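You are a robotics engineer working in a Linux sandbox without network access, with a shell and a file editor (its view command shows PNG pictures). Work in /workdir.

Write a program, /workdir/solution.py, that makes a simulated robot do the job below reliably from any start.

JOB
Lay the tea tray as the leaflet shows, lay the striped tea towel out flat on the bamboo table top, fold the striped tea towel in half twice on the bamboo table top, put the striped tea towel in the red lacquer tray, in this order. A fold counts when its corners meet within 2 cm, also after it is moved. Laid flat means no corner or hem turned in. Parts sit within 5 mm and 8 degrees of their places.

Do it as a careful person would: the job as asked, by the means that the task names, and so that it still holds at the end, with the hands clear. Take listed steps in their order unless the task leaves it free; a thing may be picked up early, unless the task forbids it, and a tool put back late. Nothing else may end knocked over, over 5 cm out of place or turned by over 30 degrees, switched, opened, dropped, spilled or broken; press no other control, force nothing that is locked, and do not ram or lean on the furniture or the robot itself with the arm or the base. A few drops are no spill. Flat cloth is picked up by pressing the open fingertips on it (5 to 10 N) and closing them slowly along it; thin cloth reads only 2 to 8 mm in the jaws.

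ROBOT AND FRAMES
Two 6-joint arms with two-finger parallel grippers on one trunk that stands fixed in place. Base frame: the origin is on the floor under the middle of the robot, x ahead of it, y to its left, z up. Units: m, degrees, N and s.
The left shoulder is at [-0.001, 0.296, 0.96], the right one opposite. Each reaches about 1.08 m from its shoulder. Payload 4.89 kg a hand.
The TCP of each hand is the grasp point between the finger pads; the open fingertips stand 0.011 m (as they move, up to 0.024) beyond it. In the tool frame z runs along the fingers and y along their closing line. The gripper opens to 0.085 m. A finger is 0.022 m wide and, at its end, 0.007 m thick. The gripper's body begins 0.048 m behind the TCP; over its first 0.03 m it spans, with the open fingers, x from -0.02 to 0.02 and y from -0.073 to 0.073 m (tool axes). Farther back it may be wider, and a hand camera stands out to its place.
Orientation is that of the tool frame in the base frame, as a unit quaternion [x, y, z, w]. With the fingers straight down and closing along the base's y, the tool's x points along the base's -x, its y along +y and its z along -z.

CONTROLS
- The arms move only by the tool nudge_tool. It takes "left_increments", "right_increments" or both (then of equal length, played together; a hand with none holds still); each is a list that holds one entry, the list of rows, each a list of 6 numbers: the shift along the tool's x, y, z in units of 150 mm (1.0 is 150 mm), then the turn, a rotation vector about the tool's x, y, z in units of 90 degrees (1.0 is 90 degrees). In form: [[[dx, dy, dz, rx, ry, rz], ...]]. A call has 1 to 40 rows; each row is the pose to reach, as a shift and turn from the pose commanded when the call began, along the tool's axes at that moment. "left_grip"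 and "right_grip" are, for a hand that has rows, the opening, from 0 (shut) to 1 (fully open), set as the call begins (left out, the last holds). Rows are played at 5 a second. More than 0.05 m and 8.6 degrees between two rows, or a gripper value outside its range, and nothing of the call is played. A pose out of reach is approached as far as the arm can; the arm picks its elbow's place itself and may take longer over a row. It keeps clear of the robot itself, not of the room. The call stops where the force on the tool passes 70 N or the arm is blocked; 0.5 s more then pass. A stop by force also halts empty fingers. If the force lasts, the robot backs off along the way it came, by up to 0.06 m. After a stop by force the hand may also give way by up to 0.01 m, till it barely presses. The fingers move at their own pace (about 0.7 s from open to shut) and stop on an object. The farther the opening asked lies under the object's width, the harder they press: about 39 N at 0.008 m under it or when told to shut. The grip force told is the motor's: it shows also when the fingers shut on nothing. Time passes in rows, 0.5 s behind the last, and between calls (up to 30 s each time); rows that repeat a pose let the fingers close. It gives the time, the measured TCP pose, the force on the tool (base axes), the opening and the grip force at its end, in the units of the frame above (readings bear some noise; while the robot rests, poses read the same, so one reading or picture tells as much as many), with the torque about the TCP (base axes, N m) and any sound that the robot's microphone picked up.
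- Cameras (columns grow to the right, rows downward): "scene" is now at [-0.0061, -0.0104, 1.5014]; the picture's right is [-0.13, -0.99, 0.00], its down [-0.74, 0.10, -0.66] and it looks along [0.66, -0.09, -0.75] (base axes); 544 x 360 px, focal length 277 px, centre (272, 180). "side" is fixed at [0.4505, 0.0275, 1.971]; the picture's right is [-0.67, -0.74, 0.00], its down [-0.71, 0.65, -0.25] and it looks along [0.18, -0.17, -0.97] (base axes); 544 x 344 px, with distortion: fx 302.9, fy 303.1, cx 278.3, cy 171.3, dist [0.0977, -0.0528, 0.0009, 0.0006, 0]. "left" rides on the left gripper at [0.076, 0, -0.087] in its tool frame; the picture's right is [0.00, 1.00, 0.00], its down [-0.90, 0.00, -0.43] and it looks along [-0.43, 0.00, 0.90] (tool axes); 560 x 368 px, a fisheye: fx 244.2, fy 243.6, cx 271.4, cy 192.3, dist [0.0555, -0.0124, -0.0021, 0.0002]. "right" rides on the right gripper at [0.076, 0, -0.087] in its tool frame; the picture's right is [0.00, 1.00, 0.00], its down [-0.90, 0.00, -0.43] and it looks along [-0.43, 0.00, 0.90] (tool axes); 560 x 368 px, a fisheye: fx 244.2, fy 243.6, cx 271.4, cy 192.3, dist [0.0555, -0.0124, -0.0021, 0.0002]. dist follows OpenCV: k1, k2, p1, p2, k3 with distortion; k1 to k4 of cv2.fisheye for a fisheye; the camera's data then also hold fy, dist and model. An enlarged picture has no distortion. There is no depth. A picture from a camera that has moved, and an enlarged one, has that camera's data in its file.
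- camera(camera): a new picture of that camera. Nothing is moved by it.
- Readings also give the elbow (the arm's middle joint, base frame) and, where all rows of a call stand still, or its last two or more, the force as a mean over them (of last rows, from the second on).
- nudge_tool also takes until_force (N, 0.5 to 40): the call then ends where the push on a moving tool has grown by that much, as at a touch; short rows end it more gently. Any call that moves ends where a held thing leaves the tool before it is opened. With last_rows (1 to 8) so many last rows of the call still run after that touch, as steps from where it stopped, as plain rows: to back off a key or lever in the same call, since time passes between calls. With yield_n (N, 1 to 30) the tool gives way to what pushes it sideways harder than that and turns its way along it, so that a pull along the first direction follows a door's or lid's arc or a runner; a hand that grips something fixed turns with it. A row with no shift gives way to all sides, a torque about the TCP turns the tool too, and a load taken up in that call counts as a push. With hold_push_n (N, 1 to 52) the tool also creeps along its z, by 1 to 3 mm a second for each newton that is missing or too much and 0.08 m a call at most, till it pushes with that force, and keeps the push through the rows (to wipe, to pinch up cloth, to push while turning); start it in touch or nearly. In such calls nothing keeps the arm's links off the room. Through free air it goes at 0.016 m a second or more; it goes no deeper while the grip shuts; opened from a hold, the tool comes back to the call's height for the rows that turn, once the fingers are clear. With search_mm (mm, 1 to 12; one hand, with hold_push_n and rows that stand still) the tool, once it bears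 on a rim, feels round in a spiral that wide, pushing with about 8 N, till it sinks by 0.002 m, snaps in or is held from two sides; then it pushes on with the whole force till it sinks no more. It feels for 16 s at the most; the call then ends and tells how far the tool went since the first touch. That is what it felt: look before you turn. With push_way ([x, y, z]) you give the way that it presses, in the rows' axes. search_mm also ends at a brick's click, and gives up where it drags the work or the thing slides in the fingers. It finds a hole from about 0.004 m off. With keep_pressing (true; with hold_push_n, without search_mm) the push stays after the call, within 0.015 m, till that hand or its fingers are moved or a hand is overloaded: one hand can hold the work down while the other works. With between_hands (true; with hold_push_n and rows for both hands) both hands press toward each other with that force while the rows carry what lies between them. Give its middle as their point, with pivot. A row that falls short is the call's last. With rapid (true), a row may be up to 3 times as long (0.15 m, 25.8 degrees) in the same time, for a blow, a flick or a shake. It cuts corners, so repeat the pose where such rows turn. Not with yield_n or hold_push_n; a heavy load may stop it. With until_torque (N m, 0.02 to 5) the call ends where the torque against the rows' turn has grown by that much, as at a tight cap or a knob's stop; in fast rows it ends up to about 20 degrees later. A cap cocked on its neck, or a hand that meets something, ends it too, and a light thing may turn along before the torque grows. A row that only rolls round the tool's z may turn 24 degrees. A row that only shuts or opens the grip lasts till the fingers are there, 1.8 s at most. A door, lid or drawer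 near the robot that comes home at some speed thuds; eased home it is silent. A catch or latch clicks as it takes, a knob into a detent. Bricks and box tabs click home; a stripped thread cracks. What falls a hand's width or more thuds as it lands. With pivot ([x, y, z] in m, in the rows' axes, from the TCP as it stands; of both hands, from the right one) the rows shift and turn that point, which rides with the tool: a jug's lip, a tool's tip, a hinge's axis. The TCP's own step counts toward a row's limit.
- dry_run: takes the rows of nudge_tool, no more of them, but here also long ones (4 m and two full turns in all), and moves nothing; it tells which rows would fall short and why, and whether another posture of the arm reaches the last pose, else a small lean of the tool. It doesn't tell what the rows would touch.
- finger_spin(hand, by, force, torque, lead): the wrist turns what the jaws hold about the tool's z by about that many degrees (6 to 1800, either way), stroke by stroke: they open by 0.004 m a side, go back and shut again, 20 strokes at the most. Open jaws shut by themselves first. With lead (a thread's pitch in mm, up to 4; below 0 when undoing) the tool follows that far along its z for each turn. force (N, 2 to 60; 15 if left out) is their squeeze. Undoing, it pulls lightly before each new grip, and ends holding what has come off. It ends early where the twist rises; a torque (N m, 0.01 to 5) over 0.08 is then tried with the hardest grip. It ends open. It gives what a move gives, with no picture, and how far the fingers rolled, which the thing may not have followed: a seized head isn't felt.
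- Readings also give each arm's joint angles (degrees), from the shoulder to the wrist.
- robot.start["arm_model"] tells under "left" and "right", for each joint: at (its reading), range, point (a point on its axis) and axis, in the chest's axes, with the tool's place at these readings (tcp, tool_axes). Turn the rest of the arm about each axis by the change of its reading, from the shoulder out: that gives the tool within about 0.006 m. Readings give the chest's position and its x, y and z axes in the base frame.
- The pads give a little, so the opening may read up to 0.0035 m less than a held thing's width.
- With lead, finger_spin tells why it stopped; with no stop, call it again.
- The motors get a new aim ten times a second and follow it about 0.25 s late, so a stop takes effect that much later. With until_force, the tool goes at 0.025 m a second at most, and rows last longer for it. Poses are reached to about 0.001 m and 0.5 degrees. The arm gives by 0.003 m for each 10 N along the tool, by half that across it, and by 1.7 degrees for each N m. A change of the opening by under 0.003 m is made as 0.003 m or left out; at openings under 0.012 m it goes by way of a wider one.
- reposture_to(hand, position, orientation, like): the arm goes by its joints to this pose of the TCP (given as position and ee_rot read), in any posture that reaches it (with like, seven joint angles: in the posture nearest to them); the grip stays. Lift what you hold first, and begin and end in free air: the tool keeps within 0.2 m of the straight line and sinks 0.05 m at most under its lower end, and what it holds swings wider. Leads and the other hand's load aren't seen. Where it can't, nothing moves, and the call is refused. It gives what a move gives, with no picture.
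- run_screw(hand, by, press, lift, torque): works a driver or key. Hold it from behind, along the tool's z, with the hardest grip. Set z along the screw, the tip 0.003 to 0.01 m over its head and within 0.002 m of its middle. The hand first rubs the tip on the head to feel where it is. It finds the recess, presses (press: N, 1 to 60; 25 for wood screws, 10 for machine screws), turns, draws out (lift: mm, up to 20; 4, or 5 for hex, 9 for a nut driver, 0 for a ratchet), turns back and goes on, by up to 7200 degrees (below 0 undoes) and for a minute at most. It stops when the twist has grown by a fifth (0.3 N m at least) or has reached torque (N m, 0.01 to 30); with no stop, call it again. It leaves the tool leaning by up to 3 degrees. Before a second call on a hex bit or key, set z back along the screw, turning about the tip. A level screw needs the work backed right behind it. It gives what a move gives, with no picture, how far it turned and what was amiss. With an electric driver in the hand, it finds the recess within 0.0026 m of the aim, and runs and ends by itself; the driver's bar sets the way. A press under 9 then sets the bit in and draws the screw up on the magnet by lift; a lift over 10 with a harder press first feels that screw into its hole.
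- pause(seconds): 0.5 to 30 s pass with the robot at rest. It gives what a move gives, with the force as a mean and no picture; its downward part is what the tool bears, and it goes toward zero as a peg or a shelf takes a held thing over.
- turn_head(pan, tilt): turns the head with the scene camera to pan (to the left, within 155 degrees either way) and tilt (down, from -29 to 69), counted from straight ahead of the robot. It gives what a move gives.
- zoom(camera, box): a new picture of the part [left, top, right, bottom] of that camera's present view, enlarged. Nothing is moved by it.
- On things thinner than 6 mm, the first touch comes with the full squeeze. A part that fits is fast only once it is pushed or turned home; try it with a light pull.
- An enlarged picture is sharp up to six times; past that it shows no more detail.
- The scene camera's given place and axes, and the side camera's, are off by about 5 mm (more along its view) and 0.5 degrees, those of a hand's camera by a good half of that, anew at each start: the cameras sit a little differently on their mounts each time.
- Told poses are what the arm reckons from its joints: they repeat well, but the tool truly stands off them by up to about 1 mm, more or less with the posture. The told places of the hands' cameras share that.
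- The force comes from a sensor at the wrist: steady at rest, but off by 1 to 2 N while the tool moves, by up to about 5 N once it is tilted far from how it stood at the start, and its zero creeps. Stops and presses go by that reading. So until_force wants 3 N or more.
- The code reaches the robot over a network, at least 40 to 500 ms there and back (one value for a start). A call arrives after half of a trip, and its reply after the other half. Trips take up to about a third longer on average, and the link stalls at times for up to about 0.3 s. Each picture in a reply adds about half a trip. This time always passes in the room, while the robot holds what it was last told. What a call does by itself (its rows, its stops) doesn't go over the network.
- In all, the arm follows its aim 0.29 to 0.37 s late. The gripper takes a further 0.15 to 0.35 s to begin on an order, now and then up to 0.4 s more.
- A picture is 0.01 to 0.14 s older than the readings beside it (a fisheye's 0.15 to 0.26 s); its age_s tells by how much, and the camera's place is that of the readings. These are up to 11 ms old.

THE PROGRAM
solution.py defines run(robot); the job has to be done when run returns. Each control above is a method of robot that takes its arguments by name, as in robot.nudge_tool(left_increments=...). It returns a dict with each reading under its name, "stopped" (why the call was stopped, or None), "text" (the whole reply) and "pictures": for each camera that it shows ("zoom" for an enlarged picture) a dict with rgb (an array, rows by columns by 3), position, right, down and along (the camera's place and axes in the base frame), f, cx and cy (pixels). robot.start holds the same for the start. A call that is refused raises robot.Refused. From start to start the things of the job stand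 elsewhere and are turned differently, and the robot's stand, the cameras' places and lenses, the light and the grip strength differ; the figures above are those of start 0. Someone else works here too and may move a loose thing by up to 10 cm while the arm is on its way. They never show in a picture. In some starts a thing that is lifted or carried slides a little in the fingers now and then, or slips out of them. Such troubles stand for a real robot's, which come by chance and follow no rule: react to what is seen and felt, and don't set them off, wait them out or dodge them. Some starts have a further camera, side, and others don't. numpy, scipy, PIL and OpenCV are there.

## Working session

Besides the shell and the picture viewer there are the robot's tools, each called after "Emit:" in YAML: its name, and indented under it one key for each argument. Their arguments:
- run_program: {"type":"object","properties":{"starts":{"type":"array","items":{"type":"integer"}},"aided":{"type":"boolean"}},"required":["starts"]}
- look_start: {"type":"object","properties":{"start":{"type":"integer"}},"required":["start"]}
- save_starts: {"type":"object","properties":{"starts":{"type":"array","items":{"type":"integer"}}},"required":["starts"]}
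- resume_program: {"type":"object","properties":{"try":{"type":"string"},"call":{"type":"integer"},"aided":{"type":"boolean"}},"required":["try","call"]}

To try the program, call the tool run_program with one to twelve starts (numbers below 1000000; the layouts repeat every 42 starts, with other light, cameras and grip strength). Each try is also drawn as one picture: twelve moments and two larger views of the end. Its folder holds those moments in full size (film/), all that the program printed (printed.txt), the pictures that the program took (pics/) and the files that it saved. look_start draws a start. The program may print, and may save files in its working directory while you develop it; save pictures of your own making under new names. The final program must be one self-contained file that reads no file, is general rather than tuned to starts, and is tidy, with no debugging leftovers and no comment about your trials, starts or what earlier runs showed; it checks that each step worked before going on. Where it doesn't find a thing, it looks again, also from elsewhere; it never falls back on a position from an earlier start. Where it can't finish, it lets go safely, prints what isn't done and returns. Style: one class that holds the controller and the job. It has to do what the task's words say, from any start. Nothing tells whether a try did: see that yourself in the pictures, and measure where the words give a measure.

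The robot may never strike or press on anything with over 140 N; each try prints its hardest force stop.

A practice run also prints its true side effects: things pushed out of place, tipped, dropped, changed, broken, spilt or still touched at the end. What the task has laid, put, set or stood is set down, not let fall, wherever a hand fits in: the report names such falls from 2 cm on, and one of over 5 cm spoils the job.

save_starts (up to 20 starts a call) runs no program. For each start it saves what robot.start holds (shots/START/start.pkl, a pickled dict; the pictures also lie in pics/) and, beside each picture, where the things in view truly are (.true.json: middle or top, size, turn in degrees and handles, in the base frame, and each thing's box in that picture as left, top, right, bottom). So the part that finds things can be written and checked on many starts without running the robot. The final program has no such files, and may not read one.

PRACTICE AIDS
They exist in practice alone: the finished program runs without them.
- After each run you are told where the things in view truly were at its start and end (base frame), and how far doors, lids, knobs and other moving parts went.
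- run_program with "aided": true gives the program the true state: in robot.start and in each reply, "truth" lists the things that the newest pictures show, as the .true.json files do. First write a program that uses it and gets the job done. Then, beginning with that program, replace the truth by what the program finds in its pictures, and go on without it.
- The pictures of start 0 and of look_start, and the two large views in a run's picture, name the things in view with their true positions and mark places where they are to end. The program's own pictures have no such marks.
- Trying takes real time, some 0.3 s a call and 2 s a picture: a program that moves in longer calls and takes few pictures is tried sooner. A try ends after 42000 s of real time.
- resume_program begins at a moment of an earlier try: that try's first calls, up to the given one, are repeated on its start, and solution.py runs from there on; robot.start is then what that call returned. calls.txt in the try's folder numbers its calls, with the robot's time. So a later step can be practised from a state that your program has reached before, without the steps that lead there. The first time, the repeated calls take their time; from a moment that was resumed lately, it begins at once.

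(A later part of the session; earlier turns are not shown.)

```bash
cd /workdir; sed -n 420,430p src/60_cloth.py; cat src/90_run.py src/10_geom.py src/30_clothvision.py
```

```text
                print(f"Stopped, as {trouble}. Not done: {'; '.join(name for name, _, _ in steps[number:])}.")
                with contextlib.suppress(*troubles):
                    let_go()
                break
        for hand in HANDS if self.tray is not None else ():
            with contextlib.suppress(*troubles):
                self.rest(hand)


def run(robot):
    TeaJob(robot).work()


def vec(*parts):
    return np.hstack(parts).astype(float)


def norm(v):
    return np.linalg.norm(v, axis=-1)


def unit(v):
    return np.asarray(v, float) / max(norm(v), 1e-9)


def heading(v):
    return np.degrees(np.arctan2(v[1], v[0]))


def towards(degrees):
    return np.stack([np.cos(np.radians(degrees)), np.sin(np.radians(degrees))], -1)


def wrap(degrees, period=360.0):
    return (degrees + period / 2) % period - period / 2


def rot(axis, degrees):
    return cv2.Rodrigues(unit(axis) * np.radians(degrees))[0]


def rotvec(R):
    return Rotation.from_matrix(R).as_rotvec()


def pose(position, yaw=0.0, lean=(0.0, 0.0)):
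    """A hand's pose: TCP, turn about the vertical, and the level way (degrees) the fingertips swing."""
    return vec(position, yaw, lean)


def above(p, height):
    return p + vec(height * Z, 0, 0, 0)


def axes(p):
    """The tool's axes at a pose."""
    swing = cv2.Rodrigues(np.radians([p[5], -p[4], 0.0]))[0]
    return swing @ rot(Z, p[3]) @ np.diag([-1.0, 1.0, -1.0])


def pose_of(position, R):
    lean = unit(R[:2, 2]) * np.degrees(np.arccos(np.clip(-R[2, 2], -1, 1)))
    turn = axes(pose(position, 0.0, lean)).T @ R
    return pose(position, -heading(turn[:2, 0]), lean)


def arm_chain(model, chest):
    """The moving joints of an arm, in the base frame."""
    keep = [i for i, a in enumerate(model["axis"]) if norm(a) > 0.5]
    return {"keep": keep, "at": np.array(model["at"])[keep], "range": np.array(model["range"])[keep],
            "point": np.array(model["point"])[keep] + chest, "axis": [unit(model["axis"][i]) for i in keep],
            "tcp": np.array(model["tcp"]) + chest, "axes": np.array(model["tool_axes"]).T}


def forward(arm, joints):
    """TCP, tool axes, joint points and joint axes of an arm."""
    R, t, points, ways = np.eye(3), np.zeros(3), [], []
    for p, a, angle in zip(arm["point"], arm["axis"], np.radians(joints - arm["at"])):
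        points.append(R @ p + t)
        ways.append(R @ a)
        turn = cv2.Rodrigues(a * angle)[0]
        t, R = t + R @ (p - turn @ p), R @ turn
    return R @ arm["tcp"] + t, R @ arm["axes"], np.array(points), np.array(ways)


def inverse(arm, p, joints):
    """Joint angles for a pose, well inside their ranges and near the given ones, or None."""
    R, low, high = axes(p), arm["range"][:, 0] + JOINT_MARGIN, arm["range"][:, 1] - 3
    for _ in range(30):
        tcp, now, points, ways = forward(arm, joints)
        error = vec(p[:3] - tcp, 0.3 * cv2.Rodrigues(R @ now.T)[0].ravel())
        if norm(error) < 5e-4:
            return joints
        J = np.vstack([np.cross(ways, tcp - points).T, 0.3 * ways.T])
        step = np.degrees(np.linalg.solve(J.T @ J + 1e-4 * np.eye(6), J.T @ error))
        joints = np.clip(joints + step * min(1, 30 / np.abs(step).max()), low, high)
    return None


def fingertip(opening):
    """How far the fingertips stand beyond the TCP."""
    return np.sqrt(0.055 ** 2 - (opening / 2 - 0.006) ** 2) - 0.030


def tip_pose(spot, yaw, lean, opening):
    """The pose at which the fingertips have their lowest edge at a spot."""
    p = pose(spot, yaw, lean)
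    R = axes(p)
    p[:3] += np.abs(R[2, :2]) @ (0.011, opening / 2 + 0.007) * Z - fingertip(opening) * R[:, 2]
    return p


def laying_track(end, way, length, drag):
    """Fingertip places that lay hanging cloth out behind them, so that its hem trails from the first touch."""
    height = np.array([1.02, 0.95, 0.83, 0.62, 0.36, 0.1, 0]) * length
    return end + np.outer((LAYING - 1) * (length + drag), way) + np.outer(height, Z)


def finger_sections(opening):
    """Cross-sections (z, half width, inner y, outer y) of a finger, from its tip back."""
    tip, y = fingertip(opening), opening / 2
    return [(tip, 0.011, y, y + 0.007), (tip - 0.037, 0.0135, y, y + 0.017),
            (tip - 0.05, 0.018, y, y + 0.03), (-0.078, 0.02, 0.035, 0.073)]


def hand_hull(opening):
    """Points on the outside of the gripper and its camera, in the tool's axes."""
    sections = np.array(finger_sections(opening))
    sections = np.vstack([np.linspace(a, b, 4) for a, b in zip(sections, sections[1:])])
    fingers = [(a * x, side * y, z) for z, x, *ys in sections for y in ys for a in (-1, 0, 1) for side in (-1, 1)]
    body = [(*0.04 * towards(a), z) for a in range(0, 360, 45) for z in (-0.08, -0.12)]
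    camera = [(0.076 + x, y, -0.095 + z) for x in (-0.02, 0.03) for y in (-0.025, 0, 0.025) for z in (-0.025, 0.02)]
    return np.array(fingers + body + camera)


def arm_balls(arm, joints):
    """The forearm and the wrist as balls: rows of x, y, z and radius."""
    tcp, R, points, _ = forward(arm, joints)
    chain = [*points[2:5], tcp - 0.242 * R[:, 2], tcp - 0.12 * R[:, 2]]
    balls = np.vstack([np.linspace(a + 0.02 * unit(a - b), b, 10) for a, b in zip(chain, chain[1:])])
    return np.c_[balls, np.full(len(balls), 0.05)]


def towel_view(pic, centre, half, front, height=0.002):
    """The table from above: its points, and which of them are towel, teal cloth, and in view."""
    points = grid(centre, half, VIEW_STEP, TABLE + height)
    tone, seen = sample(pic, points)
    made = materials(tone)
    teal = grown(grown(made["teal"] & seen & (tone[..., 0] < 0.75), -1), 1)
    green, blue = hues(tone)
    other = (green > 0.08) & (blue > 0.19) & (blue + green > 0.29) & seen & (points[..., 0] > front)
    cloth = grown(grown(teal | other & grown(teal, 11), 2), -2)
    cloth = grown(grown(ndimage.binary_fill_holes(cloth), -1), 1)
    return {"points": points, "towel": largest(cloth, teal), "teal": teal, "seen": seen}


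def covered(view):
    """The area that the towel covers, as a share of its whole."""
    return view["towel"].sum() * VIEW_STEP ** 2 / TOWEL.prod()


def outline(view):
    """The towel's outline in even steps, anticlockwise, and where it is the towel's own edge."""
    contours, _ = cv2.findContours(view["towel"].astype(np.uint8), cv2.RETR_EXTERNAL, cv2.CHAIN_APPROX_NONE)
    if not contours or len(contours[0]) < 60:
        return np.zeros((0, 2)), np.zeros(0, bool)
    j, i = contours[0][:, 0].T
    line = ndimage.gaussian_filter1d(view["points"][i, j, :2], 1.0, axis=0, mode="wrap")
    own = ndimage.binary_erosion(view["seen"], iterations=3)[i, j]
    along = vec(0, np.cumsum(norm(np.diff(line, axis=0))))
    even = np.arange(0, along[-1], VIEW_STEP)
    return np.stack([np.interp(even, along, c) for c in line.T], 1), np.interp(even, along, own) > 0.5


def stripe_heading(view, centre, radius):
    """Which way the stripes run about a point."""
    inside = grown(view["towel"], -3) & (norm(view["points"][..., :2] - centre[:2]) < radius)
    gx, gy = np.gradient(cv2.GaussianBlur(view["teal"].astype(np.float32), (0, 0), 1.5))
    return np.angle(((gx + 1j * gy) ** 2)[inside].sum(), deg=True) / 2 + 90


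def find_tips(view):
    """The points of the outline as (tip, inward way, flaw); a true corner lying flat has a flaw under 1.
    The tip is where the hems meet, even if the cloth is curled there."""
    line, own = outline(view)
    before, after = (np.roll(line, k, axis=0) - line for k in (22, -22))
    angles = (heading(before.T) - heading(after.T)) % 360
    tips, steps = [], np.arange(12, 32)
    for i in np.flatnonzero((angles < 135) & (angles == ndimage.minimum_filter1d(angles, 31, mode="wrap"))):
        arms = [(i + side * steps) % len(line) for side in (-1, 1)]
        if not own[i] or own[np.hstack(arms)].mean() < 0.7:
            continue
        fits = [np.polyfit(steps, line[arm], 1) for arm in arms]
        (a, p), (b, q) = [(unit(slope), start) for slope, start in fits]
        bent = max(norm(np.vander(steps, 2) @ fit - line[arm]).max() for fit, arm in zip(fits, arms))
        meeting = p + a * np.linalg.lstsq(np.c_[a, -b], q - p, rcond=None)[0][0]
        blunt, inward = norm(meeting - line).min(), unit(a + b)
        flaws = (abs((heading(a) - heading(b)) % 360 - 90) / 20, bent / 0.003, blunt / 0.015)
        tips.append((meeting if blunt < 0.014 else line[i], inward, norm(flaws)))
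    return tips


def end_of(view, line, way):
    """The towel's outermost point in some way, and the way from there into the cloth."""
    tip = line[np.argmax(line @ way)]
    cloth = view["points"][view["towel"]][:, :2]
    return tip, unit(cloth[norm(cloth - tip) < 0.05].mean(0) - tip)


def short_edges(view):
    """The short edges that lie in the open, the clearest first; no stripe crosses the cloth beside them.
    For each: the hand for its corner, the corner, the ways along it and into the cloth, and its other end."""
    (line, _), edges = outline(view), []
    for tip, middle, flaw in find_tips(view):
        for hand in HANDS:
            along, inward = towards(heading(middle) + 45 * SIDE[hand] * np.array([1, -1]))
            strip = tip + np.arange(0.01, 0.15, VIEW_STEP)[:, None, None] * along + np.outer((0.022, 0.03), inward)
            cells = np.moveaxis((strip - view["points"][0, 0, :2]) / VIEW_STEP, -1, 0)
            plain = VIEW_STEP * np.cumprod(ndimage.map_coordinates(view["teal"], cells, order=0).all(1)).sum()
            beside = (np.abs((line - tip) @ inward) < 0.07) & (norm(line - tip) < TOWEL[1] + 0.02)
            end = end_of(view, line[beside], along - 0.3 * inward)
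            lacking = abs(norm(end[0] - tip) - TOWEL[1])
            if flaw < 2 and plain > 0.07 and lacking < 0.08:
                edges.append((flaw + 20 * lacking - 10 * plain, hand, tip, along, inward, end))
    return [edge[1:] for edge in sorted(edges, key=lambda edge: edge[0])]


def lies_open(view):
    """Whether most of the towel is spread, with its stripes running across the table's depth."""
    middle = view["points"][view["towel"]].mean(0)
    return covered(view) > 0.65 and abs(wrap(stripe_heading(view, middle, 0.12) - 90, 180)) < 30


def edge_ends(view, way):
    """For each hand, its corner of the edge that faces that way: (tip, way along the hem, way inward)."""
    (line, _), tips, ends = outline(view), find_tips(view), {}
    turn = wrap(stripe_heading(view, line.mean(0), 0.12) - 90, 180)
    for hand in HANDS:
        outward = towards(heading(way + SIDE[hand] * Y) + turn)
        end = line[np.argmax(line @ outward)]
        near = [t for t in tips if norm(t[0] - end) < 0.025 and t[1] @ outward < -0.9]
        tip, inward, _ = min(near + [(end, -outward, 3.0)], key=lambda t: t[2])
        ends[hand] = (tip, *towards(heading(inward) + 45 * SIDE[hand] * way[0] * np.array([1, -1])))
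    return ends


def fit_sheet(view):
    """The four corners of the towel as it lies (near right, far right, far left, near left), and the
    largest distance between its outline and the straight sides."""
    line, own = outline(view)
    if len(line) == 0 or own.mean() < 0.9:
        return None
    box = cv2.boxPoints(cv2.minAreaRect(line.astype(np.float32))).astype(float)
    corners = box[np.argsort(heading((box - box.mean(0)).T))]
    for _ in range(2):
        sides = []
        nearest = side_distances(line, corners).argmin(0)
        for k in range(4):
            if np.sum(nearest == k) < 10:
                return None
            sides.append(cv2.fitLine(1000 * line[nearest == k], cv2.DIST_HUBER, 0, 0.01, 0.001).reshape(2, 2))
        corners = np.array([p + a * np.linalg.lstsq(np.c_[a, -b], q - p, rcond=None)[0][0]
                            for (a, p), (b, q) in zip(np.roll(sides, 1, axis=0), sides)]) / 1000
    return corners, side_distances(line, corners).min(0).max()


def lies_as(view, size, tolerance):
    """The towel's corners if it covers a neat rectangle of that size (along x, along y), else None."""
    corners, uneven = fit_sheet(view) or (np.zeros((4, 2)), np.inf)
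    sides = norm(np.roll(corners, -1, axis=0) - corners)
    return corners if uneven < tolerance and np.abs(sides - np.tile(size, 2)).max() < tolerance else None


def curled_corners(view, sheet):
    """The numbers of the corners that the cloth doesn't fill."""
    line, _ = outline(view)
    return [k for k, corner in enumerate(sheet) if norm(line - corner).min() > 0.0072]


def side_distances(points, corners):
    sides = (np.roll(corners, -1, axis=0) - corners)[:, None]
    offsets = points - corners[:, None]
    share = np.clip((offsets * sides).sum(-1) / (sides ** 2).sum(-1), 0, 1)
    return norm(offsets - share[..., None] * sides)


def find_red_tray(pic, centre):
    """The red tray's middle and the heading of its length, or None."""
    points = grid(centre, 0.35, VIEW_STEP, TABLE + RED_RIM)
    tone, seen = sample(pic, points)
    red = largest(grown(grown(grown(materials(tone)["red"] & seen, 3), -6), 3))
    if red.sum() < 0.5 * RED_TRAY.prod() / VIEW_STEP ** 2:
        return None
    middle, size, angle = cv2.minAreaRect(points[red][:, :2].astype(np.float32))
    if np.abs(np.sort(size)[::-1] - RED_TRAY).max() > 0.015:
        return None
    return np.array(middle), wrap(angle + 90 * (size[0] < size[1]), 180)
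```

```bash
cd /workdir; cat src/50_tea.py
```

```text
    # ---------------------------------------------------------------- the workplace

    def off_wall(self, hand, p, opening=OPEN):
        """The pose, moved away from the wall if it lies too near it."""
        for _ in range(3):
            room = self.wall_room(hand, p, opening)
            if room is None or room > WALL_MARGIN / 2:
                break
            p = p + vec(0, WALL_MARGIN - room, 0, 0, 0, 0)
        return p

    def route(self, hand, target, height=TRAVEL):
        """A way for an empty hand: up to a safe height, across, and down."""
        ends = [vec(p[:2], max(p[2], height), p[3:]) for p in (self.at(hand), target)]
        across = [self.off_wall(hand, p, self.opening(hand)) for p in np.linspace(*ends, 7)[1:-1]]
        return [ends[0], *across, ends[1], target]

    def travel(self, targets, height=TRAVEL, **how):
        stopped = self.move({h: self.route(h, p, height) for h, p in targets.items()}, hold=1, **how)
        if stopped:
            raise RuntimeError(f"a hand was stopped on its way ({stopped})")

    def find_workplace(self):
        """Finds the table's edges, the leaflet and the tea tray, and how the right camera sits."""
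        self.travel({"left": LEFT_REST, "right": pose((0.6, -0.3, 1.1))})
        for x, y in ((0.6, -0.3), (0.5, -0.3), (0.7, -0.3), (0.55, -0.2)):
            self.travel({"right": self.leaned("right", vec(x, y, 1.1))})
            self.front, self.wall = find_table(self.look("right"))
            if self.front is not None and self.wall is not None:
                break
        else:
            raise RuntimeError("the table's edges were not found")
        for attempt in range(4):
            pic = self.overview(attempt)
            tray = find_tea_tray(pic)
            views = [] if tray is None else [self.view_tray(tray, yaw) for yaw in (-75, 0, 75)]
            fitted = views and fit_mount(views, tray)
            if fitted:
                self.mount["right"], self.tray = fitted
                pic = remounted(pic, self.mount["right"])
                self.front, self.wall = (old if new is None else new
                                         for old, new in zip((self.front, self.wall), find_table(pic)))
                self.back = find_leaflet(pic, self.tray[0] + TRAY_HALF[1])
                return
        raise RuntimeError("the tea tray was not found")

    def view_tray(self, tray, yaw):
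        spot = on_tray(tray, (0.015, 0), TRAY_TOP)[0]
        self.travel({"right": self.leaned("right", spot + vec(0.03 * towards(yaw), 0.15), yaw)}, grip=OPEN)
        return self.look("right", spot, 0.12)

    def overview(self, attempt=0):
        """A picture of the table's right half, each further attempt from another place."""
        offset = ((0, 0), (-0.04, 0.12), (0.04, -0.05), (0, 0.25))[attempt % 4]
        self.travel({"right": self.leaned("right", vec(vec(self.front + 0.2, self.wall + 0.26) + offset, 1.07))},
                    grip=OPEN)
        return self.look("right")

    def sightings(self, pic):
        return find_parts(pic, vec(self.front, self.back - 0.02, self.wall, self.wall + 0.9))

    def loose_parts(self, pic):
        """The parts that aren't seated, each with its foot on the table, on the tray or in a recess."""
        parts = []
        for kind, foot in self.sightings(pic):
            sunk = raised(pic, foot, RECESS_FLOOR)
            if norm(on_tray(self.tray, RECESSES, RECESS_FLOOR) - sunk).min() < 0.006:
                foot = sunk
            elif self.over_tea_tray(sunk):
                foot = raised(pic, foot, TRAY_TOP)
            if all(norm((foot - seat)[:2]) > 0.02 for seat in self.seated.values()):
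                parts.append((kind, foot))
        return parts

    def over_tea_tray(self, points):
        return (np.abs((points[..., :2] - self.tray[:2]) @ rot(Z, self.tray[2])[:2, :2]) < TRAY_HALF).all(-1)

    def fixtures(self, loose=()):
        """How high the tea tray, the leaflet, the seated parts and some loose ones stand."""
        points = map_points()
        layers = [TRAY_TOP * self.over_tea_tray(points), np.clip(2 * (points[..., 0] - self.back), 0, 0.3)]
        for kind, foot in [*loose, *((PLACES[slot][0], foot) for slot, foot in self.seated.items())]:
            top = foot[2] - TABLE + PARTS[kind]["height"]
            layers.append(top * (norm(points[..., :2] - foot[:2]) < PARTS[kind]["radius"]))
        for middle, radius in teapot_limbs(self.seated[0], self.tray[2]) if 0 in self.seated else []:
            layers.append((middle[2] + radius - TABLE) * (norm(points[..., :2] - middle[:2]) < radius))
        return TABLE + np.max(layers, axis=0)

    def height_map(self, pic, without):
        """How high things stand on the table, leaving out the part whose foot is given."""
        points = map_points()
        tone, seen = sample(pic, points)
        made = materials(tone)
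        teal = grown(made["teal"] & seen & (points[..., 0] > self.front), -1)
        cloth = grown(teal, 6) & ~made["wood"]
        heap = cloth * np.minimum(0.015 + MAP_STEP * ndimage.distance_transform_edt(cloth), 0.08)
        lacquer = 0.02 * grown(grown(made["red"] & seen, -16), 18)
        loose = [part for part in self.loose_parts(pic) if norm(part[1][:2] - without[:2]) > 0.02]
        return np.maximum(self.fixtures(loose), TABLE + np.maximum(heap, lacquer))

    # ---------------------------------------------------------------- the tea tray

    def lay_tea_tray(self):
        """Brings each part to its place, again and again till it is seen to sit there."""
        misses = 0
        for _ in range(30):
            wide = self.overview(misses // 2)
            rough = find_tea_tray(wide, self.sightings(wide), self.tray)
            astray = len(self.seated) == len(PLACES) and self.loose_parts(wide)
            if misses or astray or rough is None or tray_shift(rough, self.tray) > 0.009:
                self.inspect_tray(self.tray if rough is None else rough)
            slot = min(set(range(len(PLACES))) - set(self.seated), default=None)
            if slot is None:
                return
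            found = self.locate(slot, wide, misses)
            misses = 0 if found and self.transfer(slot, *found) and self.sits(slot) else misses + 1
            if misses > 8:
                break
        raise RuntimeError(f"the {PLACES[slot][0]} could not be set in its place")

    def inspect_tray(self, rough):
        """Measures anew where the tea tray stands, and which parts sit in their places on it."""
        pics = [self.view_tray(rough, yaw) for yaw in (-20, 60)]
        marks, recesses = {}, {}
        for pic in pics:
            recesses.update(find_recesses(pic, rough))
            for slot, (kind, recess, _) in enumerate(PLACES):
                foot = measure_part(pic, kind, place_of(rough, slot), 0.008)
                if foot is not None:
                    marks[recess] = foot
        marks = recesses if len(recesses) > 1 else {**marks, **recesses}
        if len(marks) > 1 and tray_shift(fit_tray(rough, marks), self.tray) > (0.001 if marks is recesses else 0.004):
            self.tray = fit_tray(rough, marks)
        self.seated = {}
        for slot in range(len(PLACES)):
            any(self.sits(slot, pic) for pic in pics)

    def place(self, slot):
        return self.seated[0] + LID_SEAT * Z if slot == 1 and 0 in self.seated else place_of(self.tray, slot)

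    def locate(self, slot, wide, attempt):
        """A loose part for a place: its foot, its spout's heading if it has one, and the things round it."""
        kind = PLACES[slot][0]
        wanted = sum(k == kind and s not in self.seated for s, (k, _, _) in enumerate(PLACES))
        loose = [foot for k, foot in self.loose_parts(wide) if k == kind][:wanted + attempt]
        for rough in sorted(loose, key=lambda foot: norm(foot[:2] - self.tray[:2])) + [self.place(slot)]:
            spot = vec(rough[0] + 0.02, max(rough[1], self.wall + 0.12), TRAVEL)
            self.travel({"right": self.leaned("right", spot)}, grip=OPEN)
            near = self.look("right", rough + 0.02 * Z, 0.1)
            foot = measure_part(near, kind, rough, 0.02)
            if foot is not None:
                heights = self.height_map(wide, foot)
                return foot, self.spout_heading(near, foot) if kind == "teapot" else None, heights
        return None

    def spout_heading(self, pic, foot):
        """Where spout and handle look too much alike, a view from their side tells them apart."""
        spout, lead = find_spout([pic], foot)
        if lead < 40:
            yaw = wrap(spout + 90, 180)
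            spot = vec(foot[:2] - 0.04 * towards(yaw), TRAVEL)
            self.travel({"right": self.leaned("right", np.maximum(spot, (0, self.wall + 0.13, 0)), yaw)})
            spout, _ = find_spout([pic, self.look("right", foot + 0.03 * Z, 0.1)], foot)
        return spout

    def sits(self, slot, pic=None):
        """Tells whether a part is seen in its place, and notes it."""
        kind, place = PLACES[slot][0], self.place(slot)
        pic = pic or self.look("right", place + 0.02 * Z, 0.08)
        foot, play = measure_part(pic, kind, place, 0.008), max(PARTS[kind]["play"], 0.0036)
        if foot is None and kind == "teapot":
            lid, play = find_knob(pic, place + LID_SEAT * Z, 0.01), 2 * play
            foot = None if lid is None else lid - LID_SEAT * Z
        if foot is None or norm(foot - place) > play:
            return False
        if kind == "teapot" and abs(wrap(find_spout([pic], foot)[0] - self.tray[2], 180)) > 5.5:
            return False
        self.seated[slot] = foot
        return True

    def plan_transfer(self, kind, foot, spout, heights, place, turn):
        """The poses in which to take and to set down a part; turn None leaves its heading free."""
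        opening = PARTS[kind]["grip"][0] + GRIP_PLAY
        yaws = range(-165, 166, 15) if spout is None else [
            wrap(spout + side + off) for side in (0, 180) for off in range(-40, 41, 10)]
        for margin, higher in ((0.010, 0), (0.005, 0), (0.005, 0.012 * (kind != "lid")), (0.0025, 0)):
            ground, plans = widened(heights, margin), []

            def fits(p):
                hull = p[:3] + hand_hull(opening) @ axes(p).T
                return ((hull[:, 2] > map_height(ground, hull) + 0.001).all()
                        and self.possible("right", p, opening, min(WALL_MARGIN, 2 * margin)))

            for tilt in range(-55, 31, 5):
                takes = [p for p in (hold_pose(kind, foot, yaw, tilt, higher) for yaw in yaws) if fits(p)]
                if turn is None:
                    sets = [p for p in (hold_pose(kind, place, yaw, tilt, higher) for yaw in yaws) if takes and fits(p)]
                    pairs = [(a, b) for a in takes for b in sets]
                else:
                    pairs = [(a, hold_pose(kind, place, wrap(a[3] + turn), tilt, higher)) for a in takes]
                    pairs = [(a, b) for a, b in pairs if fits(b)]
                for a, b in pairs:
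                    askew = 0 if spout is None else abs(wrap(a[3] - spout, 180))
                    cost = abs(tilt + 5) + max(tilt, 0) + abs(a[3] - b[3]) / 8 + abs(a[3] - 30) / 15 + askew / 3
                    plans.append((cost, a, b))
            if plans:
                return min(plans, key=lambda plan: plan[0])[1:]
        return None

    def plan_stopover(self, kind, foot, spout, heights, turn):
        """A free spot away from the wall where a part can be set down and taken anew, with the poses for it."""
        spots = grid((self.front + 0.17, self.wall + 0.35), (0.12, 0.24), 0.015, TABLE).reshape(-1, 3)
        for room in (0.085, 0.07):
            free = spots[map_height(widened(heights, room), spots) < TABLE + 0.002]
            cost = norm(free - foot) + 3 * np.maximum(self.wall + 0.22 - free[:, 1], 0)
            for spot in free[np.argsort(cost)[:6:2]]:
                for share in (1, 0.7, 0.4) if turn else (1,):
                    plan = self.plan_transfer(kind, foot, spout, heights, spot, turn and turn * share)
                    if plan:
                        return spot, plan
        raise RuntimeError(f"the {kind} stands where the hand can't take it")

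    def transfer(self, slot, foot, spout, heights):
        """Moves a part toward its place; tells whether it was set down there."""
        kind, place = PLACES[slot][0], self.place(slot)
        width = PARTS[kind]["grip"][0]
        turn = None if spout is None else wrap(self.tray[2] - spout)
        goal, plan = place, self.plan_transfer(kind, foot, spout, heights, place, turn)
        if plan is None:
            goal, plan = self.plan_stopover(kind, foot, spout, heights, turn)
        take, put = plan
        done = (self.take_part(kind, foot, take)
                and self.carry_part(kind, take[:3] - foot, put, goal, heights)
                and self.set_part_down(kind, put[:3] - goal, goal))
        self.set_grip(["right"], width + GRIP_PLAY)
        self.go("right", self.shifted("right", 0.03 * Z), self.shifted("right", (0, 0.003, 0.08)), speed=0.1, hold=1)
        return done and goal is place

    def take_part(self, kind, foot, take):
        width = PARTS[kind]["grip"][0]
        self.travel({"right": above(take, 0.055)}, grip=width + GRIP_PLAY)
        exact = measure_part(self.look("right", foot + PARTS[kind]["ring"][1] * Z, 0.05), kind, foot, 0.008)
        if exact is None:
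            return False
        take = take + vec(exact - foot, 0, 0, 0)
        self.go("right", above(take, PARTS[kind]["height"] - PARTS[kind]["low"] + 0.005), speed=0.1)
        if self.go("right", take, speed=0.025, until_force=5):
            return False
        self.set_grip(["right"], width - 0.011, hold=4)
        return self.holds(kind)

    def holds(self, kind):
        return abs(self.opening("right") + 0.0015 - PARTS[kind]["grip"][0]) < 0.006

    def carry_part(self, kind, reach, put, goal, heights):
        """Carries the held part upright to just above its goal, low and round what is in the way."""
        start, width = self.at("right"), PARTS[kind]["grip"][0]
        origin = start[:3] - reach
        under_part, under_hand = widened(heights, PARTS[kind]["radius"] + 0.012), widened(heights, 0.012)
        under_limbs = widened(heights, 0.07) - 0.012 if kind == "teapot" else under_part
        turns = np.linspace(0, put[3] - start[3], 31)
        bends = grid((origin + goal) / 2, 0.12, 0.03, TABLE).reshape(-1, 3)
        bends = np.maximum(bends, (self.front + 0.04, min(origin[1], goal[1]), 0))
        tracks = [np.vstack([np.linspace(origin, b, 16), np.linspace(b, goal, 16)[1:]]) for b in bends]
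        track = min(tracks, key=lambda t: norm(np.diff(t[:, :2], axis=0)) @ (1 + 100 * (map_height(under_part, t[1:]) - TABLE)))
        path = []
        for spot, turn in zip(track, turns):
            R = rot(Z, turn)
            p = self.off_wall("right", pose(vec(spot[:2], 0) + R @ reach, start[3] + turn, R[:2, :2] @ start[4:]), width)
            hull, spot = p[:3] + hand_hull(width) @ axes(p).T, p[:3] - R @ reach
            p[2] += 0.012 + max(map_height(under_part, spot), map_height(under_limbs, spot),
                                (map_height(under_hand, hull) - hull[:, 2]).max())
            path.append(p)
        path = np.array(path)
        along = vec(0, np.cumsum(norm(np.diff(path[:, :2], axis=0))))
        path[:, 2] = (path[:, 2] - np.abs(along - along[:, None])).max(1)
        stopped = self.go("right", vec(start[:2], path[0, 2], start[3:]), *path, above(put, HOVER), speed=0.055, hold=1)
        return not stopped and self.holds(kind)

    def set_part_down(self, kind, reach, goal):
        """Sees whether the part has slid in the fingers, and lowers it till it is felt to sink into its seat."""
        foot = self.at("right")[:3] - reach
        if kind != "lid":
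            seen = measure_part(self.look("right", foot + PARTS[kind]["ring"][1] * Z, 0.06), kind, foot, held=True)
            if seen is not None and norm(seen - foot) > 0.005:
                foot = seen
        seated = self.shifted("right", goal - foot)
        for side in (0, 1, -1, 0) if goal[2] > TABLE else (0,):
            aim = seated + vec(side * PARTS[kind]["play"] * towards(seated[3]), 0, 0, 0, 0)
            over = max(self.at("right")[2], aim[2] + 0.012)
            self.go("right", *(vec(p[:2], over, p[3:]) for p in (self.at("right"), aim)), speed=0.03, hold=1)
            self.go("right", above(aim, -0.03), speed=0.007, until_force=3.5)
            if not self.holds(kind) or self.at("right")[2] < aim[2] + 0.002:
                break
        return self.holds(kind)
```

```bash
cd /workdir; cat dev/mk.sh dev/debug.py dev/hooks.py dev/e17.py dev/e9.py dev/blob.py dev/lg.sh dev/ed.py; cat dev/t32.py dev/t33.py dev/fake.py; ls runs | tail -20
```

```text
cd /workdir; cat src/[0-8]*.py dev/debug.py dev/hooks.py $1 > solution.py; python3 -c "import ast;ast.parse(open('solution.py').read())"


import time, pickle, traceback
np.set_printoptions(precision=4, suppress=True, linewidth=200)
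class Dev(TeaJob):
    def __init__(s, robot):
        s.t0 = time.time(); s.n = 0; s.truth = {}; s.tag = ''
        s.note(robot.start)
        super().__init__(robot)
    def note(s, r):
        names = {t['name'] for t in r.get('truth', [])}
        for n in names: s.truth[n] = [t for t in r['truth'] if t['name'] == n]
    def call(s, name, **kw):
        r = super().call(name, **kw); s.n += 1; s.note(r)
        if r.get('stopped') and 'as much as was asked' not in r['stopped']: s.log('STOP', r['stopped'])
        for k in r:
            if 'sound' in k or 'heard' in k or 'short' in k: s.log(k, r[k])
        return r
    def log(s, *a): print(f"[{s.n}|{s.now['time_s']:.0f}s|{time.time()-s.t0:.0f}]", *a)
    def look(s, hand, *a, **k): return s.keep(super().look(hand, *a, **k), hand)
    def look_ahead(s, *a): return s.keep(super().look_ahead(*a), 'scene')
    def gap(s):
        B=[np.vstack([arm_balls(s.arm[h],s.joints(h)),np.c_[s.frame(h)[0]+hand_hull(s.opening(h))@s.frame(h)[1].T,np.zeros(len(hand_hull(0)))]]) for h in HANDS]
        return (norm(B[0][:,None,:3]-B[1][None,:,:3])-B[0][:,3:]-B[1][:,3]).min()
    def play(s, rows, grip=None, **o):
        r=super().play(rows,grip,**o)
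        for h,p in rows.items():
            e=norm(s.at(h)[:3]-p[-1][:3])
            if e>.004 and not o: s.log('SHORT',h,brief(p[-1]),brief(s.at(h)),s.now['text'][:200].replace('\n',' | '))
        if s.gap()<.015: s.log('GAP',s.gap())
        return r
    def cloth(s,tag):
        t=s.truth.get('striped tea towel')
        if t: s.log('TOWEL',tag,np.round((np.array(t[0]['own_corners'])-(s.front,s.wall,TABLE))*1000).astype(int).tolist(),t[0]['lies_open'],t[0]['top_z'],[s.opening(h) for h in HANDS])
    def snap(s,tag,z=.82):
        old,s.tag=s.tag,'snap'; s.look_ahead(vec(s.front+.17,s.wall+.5,z),.36); s.tag=old; s.cloth(tag)
    def keep(s, pic, hand):
        d = {k: v for k, v in pic.items() if k not in ('tone','rgb','mask')}
        d.update(png=cv2.imencode('.png',np.dstack([pic['rgb'],pic['mask']]))[1], truth=dict(s.truth), hand=hand, tag=s.tag, now={k:v for k,v in s.now.items() if k not in('pictures','truth')})
        pickle.dump(d, open(f'look{s.n:03d}.pkl', 'wb'))
        return pic

def brief(v):
    if isinstance(v, dict): return 'pic' if 'rgb' in v else {k: brief(x) for k, x in v.items()}
    if isinstance(v, np.ndarray): return v.round(4).tolist() if v.size <= 12 else f'arr{v.shape}'
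    if isinstance(v, (list, tuple)): return [brief(x) for x in v[:8]]
    if isinstance(v, (float, np.floating)): return round(float(v), 4)
    if isinstance(v, np.bool_): return bool(v)
    return v
def trace(*names):
    for name in names:
        def wrapit(name=name):
            f = getattr(TeaJob, name)
            def g(s, *a, **k):
                old, s.tag = s.tag, name
                r = f(s, *a, **k); s.tag = old
                s.log(name, brief(a), '->', brief(r)); return r
            setattr(Dev, name, g)
        wrapit()
def tracef(*names):
    for name in names:
        def wrapit(name=name):
            f = globals()[name]
            def g(*a, **k):
                r = f(*a, **k); print('   ', name, brief(a), '->', brief(r)); return r
            globals()[name] = g
        wrapit()
_logfile = open('log.txt', 'w')
_print = print
def print(*a, **k): _print(*a, **k, file=_logfile, flush=True)

import base64, zlib, types
def checkpoint(s, name=''):
    d = {k: v for k, v in s.__dict__.items() if k not in ('robot', 'first', 'now', 't0')}
    pickle.dump(d, open(f'state{s.n:03d}.pkl', 'wb')); s.log('CHECKPOINT', s.n, name)
def resumed(robot):
    first, state = pickle.loads(zlib.decompress(base64.b64decode(BLOB)))
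    s = Dev(types.SimpleNamespace(start=first)); s.robot = robot; s.__dict__.update(state)
    s.call('pause', seconds=0.5)
    return s
V={}; LIMIT=4800
trace('take_part','set_part_down','locate','inspect_tray','hang_taut','take_ends','lay_doubled','take_short_edge','take_edge','draw_over_edge','lay_flat','stroke_out','fetch','put_towel_down','put_in_tray','find_red_tray','lay_tea_tray')
_brief=brief
def brief(v): return 'view' if isinstance(v,dict) and 'towel' in v else _brief(v)
def carry(s,*a,**k):
    try: TeaJob.carry(s,*a,**k)
    finally: s.snap('carry')
def pinch(s,p,*a,**k):
    n=s.n
    try: TeaJob.pinch(s,p,*a,**k)
    finally: s.log('pinch',brief(p),'retry' if s.n-n>5+5*k.get('layered',0) else '',[s.opening(h) for h in p])
    if 'layered' in k or 'force' in k: peek(s,'pinched',list(p),.06)
def slip_off(s,hands,by):
    peek(s,'laid',hands,.09); TeaJob.slip_off(s,hands,by)
def survey(s,*a):
    old,s.tag=s.tag,'survey'; v=TeaJob.survey(s,*a); s.tag=old; return v
Dev.carry=carry; Dev.pinch=pinch; Dev.survey=survey; Dev.slip_off=slip_off; _lies=lies_as
def lies_as(view,size,tol):
    r=fit_sheet(view); ok=_lies(view,size,tol); S.cloth('check%d'%round(np.log2(TOWEL.prod()/size.prod())))
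    S.log('SHEET',ok is not None,r and (np.round(1000*norm(r[0]-np.roll(r[0],-1,0))).tolist(),brief(r[1]),np.round(1000*norm(outline(view)[0]-r[0][:,None]).min(1)).tolist()),'area %.3f'%(view['towel'].sum()*VIEW_STEP**2/size.prod())); checkpoint(S)
    if time.time()-S.t0>LIMIT and size.prod()>.1: raise KeyError('time')
    return ok
def peek(s,tag,hands=('right',),r=.07):
    old,s.tag=s.tag,tag
    for h in hands: s.look(h,s.tip(h),r)
    s.tag=old; s.cloth(tag); s.log('   tips',[np.round(1000*(s.tip(h)-(s.front,s.wall,TABLE))).tolist() for h in HANDS],[s.now[h+'_force'] for h in HANDS])
def meet(s,tag):
    c=np.array(s.truth['striped tea towel'][0]['own_corners']); d=norm(c[:,None]-c)[np.triu_indices(4,1)]
    s.log('MEET',tag,np.round(1000*d).astype(int).tolist())
def folded(s,size,t=0):
    v=s.survey(); r=lies_as(v,size,.012)
    return fit_sheet(v)[0]
Dev.folded=folded
def run(robot):
    global S
    s=S=resumed(robot)
    try:
        sheet=lies_as(s.survey(),TOWEL,.012)
        s.second_fold(s.first_fold(sheet)); s.log('END')
    except Exception: print(traceback.format_exc())
def run(robot):
    global S
    s=S=Dev(robot)
    try:
        s.work(); s.log('END')
    except Exception: print(traceback.format_exc())
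# usage: blob.py start (statefile | python dict)
import sys,pickle,base64,zlib,numpy as np
st=pickle.load(open(f'/workdir/shots/{sys.argv[1]}/start.pkl','rb'))
for p in st['pictures'].values(): p['rgb']=p['rgb']*0
state=pickle.load(open(sys.argv[2],'rb')) if sys.argv[2].endswith('.pkl') else eval(sys.argv[2])
open('/workdir/solution.py','a').write('\nBLOB=%r\n'%base64.b64encode(zlib.compress(pickle.dumps((st,state)))).decode())
# lg.sh run lo hi : compact log
awk -F'[[|]' -v a=$2 -v b=${3:-9999} '!/^\[/ || ($2>=a && $2<=b)' /workdir/runs/$1/log.txt | grep -v CHECKPOINT | sed 's/\.0\([],]\)/\1/g; s/, / /g; s/|[0-9]*s|[0-9]*\]/]/' | cut -c1-${4:-200}
def sub(f,a,b,new):
    f='/workdir/src/'+f; s=open(f).read(); i=s.index(a); j=s.index(b,i) if b else len(s); open(f,'w').write(s[:i]+new+s[j:])
def rep(f,a,b):
    f='/workdir/src/'+f; s=open(f).read(); assert s.count(a)==1,(a,s.count(a)); open(f,'w').write(s.replace(a,b))
from fake import *
import fake as K
K.peek=lambda s,tag,*a:s.trail.append((tag,s.joints('left').round().tolist(),s.joints('right').round().tolist(),s.at('right')[3:].round().tolist())); Fake.snap=lambda *a:None
def two(a):
    s=fake(*a); F=s.front; s.trail=[]; c=rect(vec(F+.198,s.lane),TOWEL); out=None
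    look=lambda:s.look_down(vec(F+.2,s.lane+.03),.47,.31); s.survey=look
    nxt=iter([rect(vec(F+.16,s.lane),TOWEL/(2,1)),rect(vec(F+.17,s.lane+.04),(TOWEL/(2,1))[::-1]),rect(vec(F+.126,s.lane+.04),(TOWEL/(2,1))[::-1]),rect(vec(F+.2,s.lane+.04),TOWEL[::-1]/2),rect(s.red_tray[0]-.235*towards(a[3]+90),TOWEL/2,a[3])])
    s.folded=lambda size:(look(),next(nxt))[1]; look()
    K.towel_view=K.lies_as=lambda *a:1
    try: s.put_in_tray(s.second_fold(s.first_fold(c)))
    except RuntimeError as e: out=traceback.format_exc()[-400:]
    return a,out,s.notes,s.gaps,s.trail
if __name__=='__main__':
    import multiprocessing as mp
    for r in mp.Pool(2).imap(two,[(.335,-.585,(.15,.765),0),(.535,-.69,(.25,.77),-19),(.335,-.69,(.23,.76),-24),(.535,-.585,(.15,.79),-5)]): print(str(r).replace('np.float64','').replace('.0,',',').replace('.0]',']'))
from fake import *
for F in (.335,.385,.435,.535):
  for W in (-.585,-.64,-.69):
    s=fake(F,W,(.23,.77),0); row=''
    for hd in (60,75,90,100):
        best=[0,0]
        for k,yaw in enumerate((hd-90,hd+90)):
          for t in range(5,56,5):
            p=pose((F-.012,s.lane-.049,TABLE-.028),yaw,t*towards(hd)); p=p-pose(axes(p)@(0,(2*k-1)*.03,fingertip(.06)))
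            if s.possible('right',p,.06) and s.possible('right',above(p,.03),.06): best[k]=t
        row+=' %s'%best
    print(F,W,row)
exec(open('/workdir/dev/util.py').read())
exec(compile(''.join(open(f).read() for f in sorted(glob.glob('/workdir/src/[4-8]*.py'))),'job','exec'))
import types,traceback
class Fake(TeaJob):
    def play(s,rows,grip=None,**o):
        s.now=dict(s.now); who=[f.name for f in traceback.extract_stack() if f.filename=='job'][:2]
        for k in list(range(0,len(next(iter(rows.values()))),3))+[-1]:
            for h,P in rows.items():
                j=s.posture(h,P[k])
                if j is None:
                    j=s.joints(h)
                    if P[k][2]<TABLE+.045 or h in s.holding(): s.notes.add((h,*who,str((P[k]-vec(s.front,s.lane,TABLE,0,0,0)).round(2).tolist())))
                J=np.array(s.now[h+'_joint angles']); J[s.arm[h]['keep']]=j
                s.now.update({h+'_position':P[k][:3],h+'_ee_rot':Rotation.from_matrix(axes(P[k])).as_quat(),h+'_joint angles':J})
                if grip is not None: s.now[h+'_gripper_width']=max(grip,.003)
            B=[np.vstack([arm_balls(s.arm[h],s.joints(h)),np.c_[s.frame(h)[0]+hand_hull(s.opening(h))@s.frame(h)[1].T,np.zeros(len(hand_hull(0)))]]) for h in HANDS]
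            for h,b in zip(HANDS,B):
                m,t=s.red_tray; over=(np.abs((b[:,:2]-m)@rot(Z,t)[:2,:2])<RED_TRAY/2+.003).all(1); b=b[norm(b[:,:3]-s.tip(h))>.0]
                far=norm(b[:,:3]-s.tip(h))>.06; top=np.maximum(TABLE+.018*over,map_height(s.fix,b[:,:3]))
                c=(np.hypot(np.maximum(s.front-b[:,0],0),np.maximum(b[:,2]-top,0))-b[:,3])[far].min()
                w=forward(s.arm[h],s.joints(h))[2][4]
                if w[0]<.25 and w[2]<.865: s.gaps[('body',h,*who)]=min(round(w[2],3),s.gaps.get(('body',h,*who),1))
                w=s.wall_room(h,s.at(h),s.opening(h))
                if w is not None and w<.012: s.gaps[('wall',h,*who)]=min(round(w,3),s.gaps.get(('wall',h,*who),1))
                if c<.015: s.gaps[('room',h,*who)]=min(round(c,3),s.gaps.get(('room',h,*who),1))
            g=(norm(B[0][:,None,:3]-B[1][None,:,:3])-B[0][:,3:]-B[1][:,3]).min()
            if g<.012: s.gaps[tuple(who)]=min(round(g,3),s.gaps.get(tuple(who),1))
    def look(s,*a): return None
def fake(F,W,M,turn,back=.393):
    s=Fake(types.SimpleNamespace(start=pickle.load(open('/workdir/shots/0/start.pkl','rb')))); s.notes=set(); s.gaps={}
    s.front,s.wall,s.back,s.tray,s.red_tray=F,W,F+back,vec(F+.297,W+.15,90),(vec(F,W)+M,turn)
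    s.seated={k:place_of(s.tray,k) for k in range(5)}
    globals()['find_red_tray']=lambda *a:s.red_tray
    s.fix=s.fixtures(); s.find_lane(); return s
def rect(c,size,a=0): return c+np.array([(-1,-1),(1,-1),(1,1),(-1,1)])*size/2@rot(Z,a)[:2,:2].T
def one(a):
    s=fake(*a); F=s.front; c=rect(vec(F+.198,s.lane),TOWEL); out=[]
    def t(name,f):
        try: r=f(); return r
        except RuntimeError as e: out.append((name,str(e)))
    for w,idx in ((-X,(3,0)),(X,(2,1))):
        ends={h:(c[i],-SIDE[h]*Y[:2],-w[:2]) for h,i in zip(HANDS,idx)}
        y=t('edge',lambda:s.take_edge(ends)); out.append([s.at(h)[3:].round().tolist() for h in HANDS])
        if y: t('lay',lambda:(s.lay_flat if w[0]<0 else s.draw_over_edge)(y))
        t('look',lambda:s.look_down(vec(F+.2,s.lane+.03),.47,.31))
    s.take_edge({h:(c[i],-SIDE[h]*Y[:2],X[:2]) for h,i in zip(HANDS,(3,0))}); t('doubled',s.lay_doubled)
    for k in range(4): t('stroke',lambda:s.stroke_out(c,k)); out.append(s.at('left' if k>1 else 'right')[3:].round().tolist())
    nxt=iter([rect(vec(F+.195,s.lane+.045),TOWEL/(1,2)),rect(vec(F+.18,s.lane+.02),TOWEL/2),rect(s.red_tray[0]-.235*towards(a[3]+90),TOWEL[::-1]/2,a[3])])
    s.folded=lambda size:(s.look_down(vec(F+.2,s.lane+.03),.47,.31),next(nxt))[1]
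    s.look_down(vec(F+.2,s.lane+.03),.47,.31)
    globals()['towel_view']=globals()['lies_as']=lambda *a:1
    t('fold',lambda:s.put_in_tray(s.fold_across(s.fold_lengthwise(c))))
    for h in HANDS: s.rest(h)
    return a,out,s.notes,s.gaps
if __name__=='__main__':
    import multiprocessing as mp
    A=[(F,W,M,t) for F,W in ((.335,-.585),(.535,-.69)) for M,t in (((.31,.8),-5),((.23,.76),-24))]
    for r in mp.Pool(2).imap(one,A): print(str(r).replace('np.float64','').replace('.0,',',').replace('.0]',']'))
023_start3
024_start3
025_start0
025_start1
025_start13
025_start17
025_start21
025_start3
025_start4
025_start5
025_start6
025_start7
025_start8
025_start9
026_start4
027_start4
028_start4
029_start4
030_start4
031_start4
```

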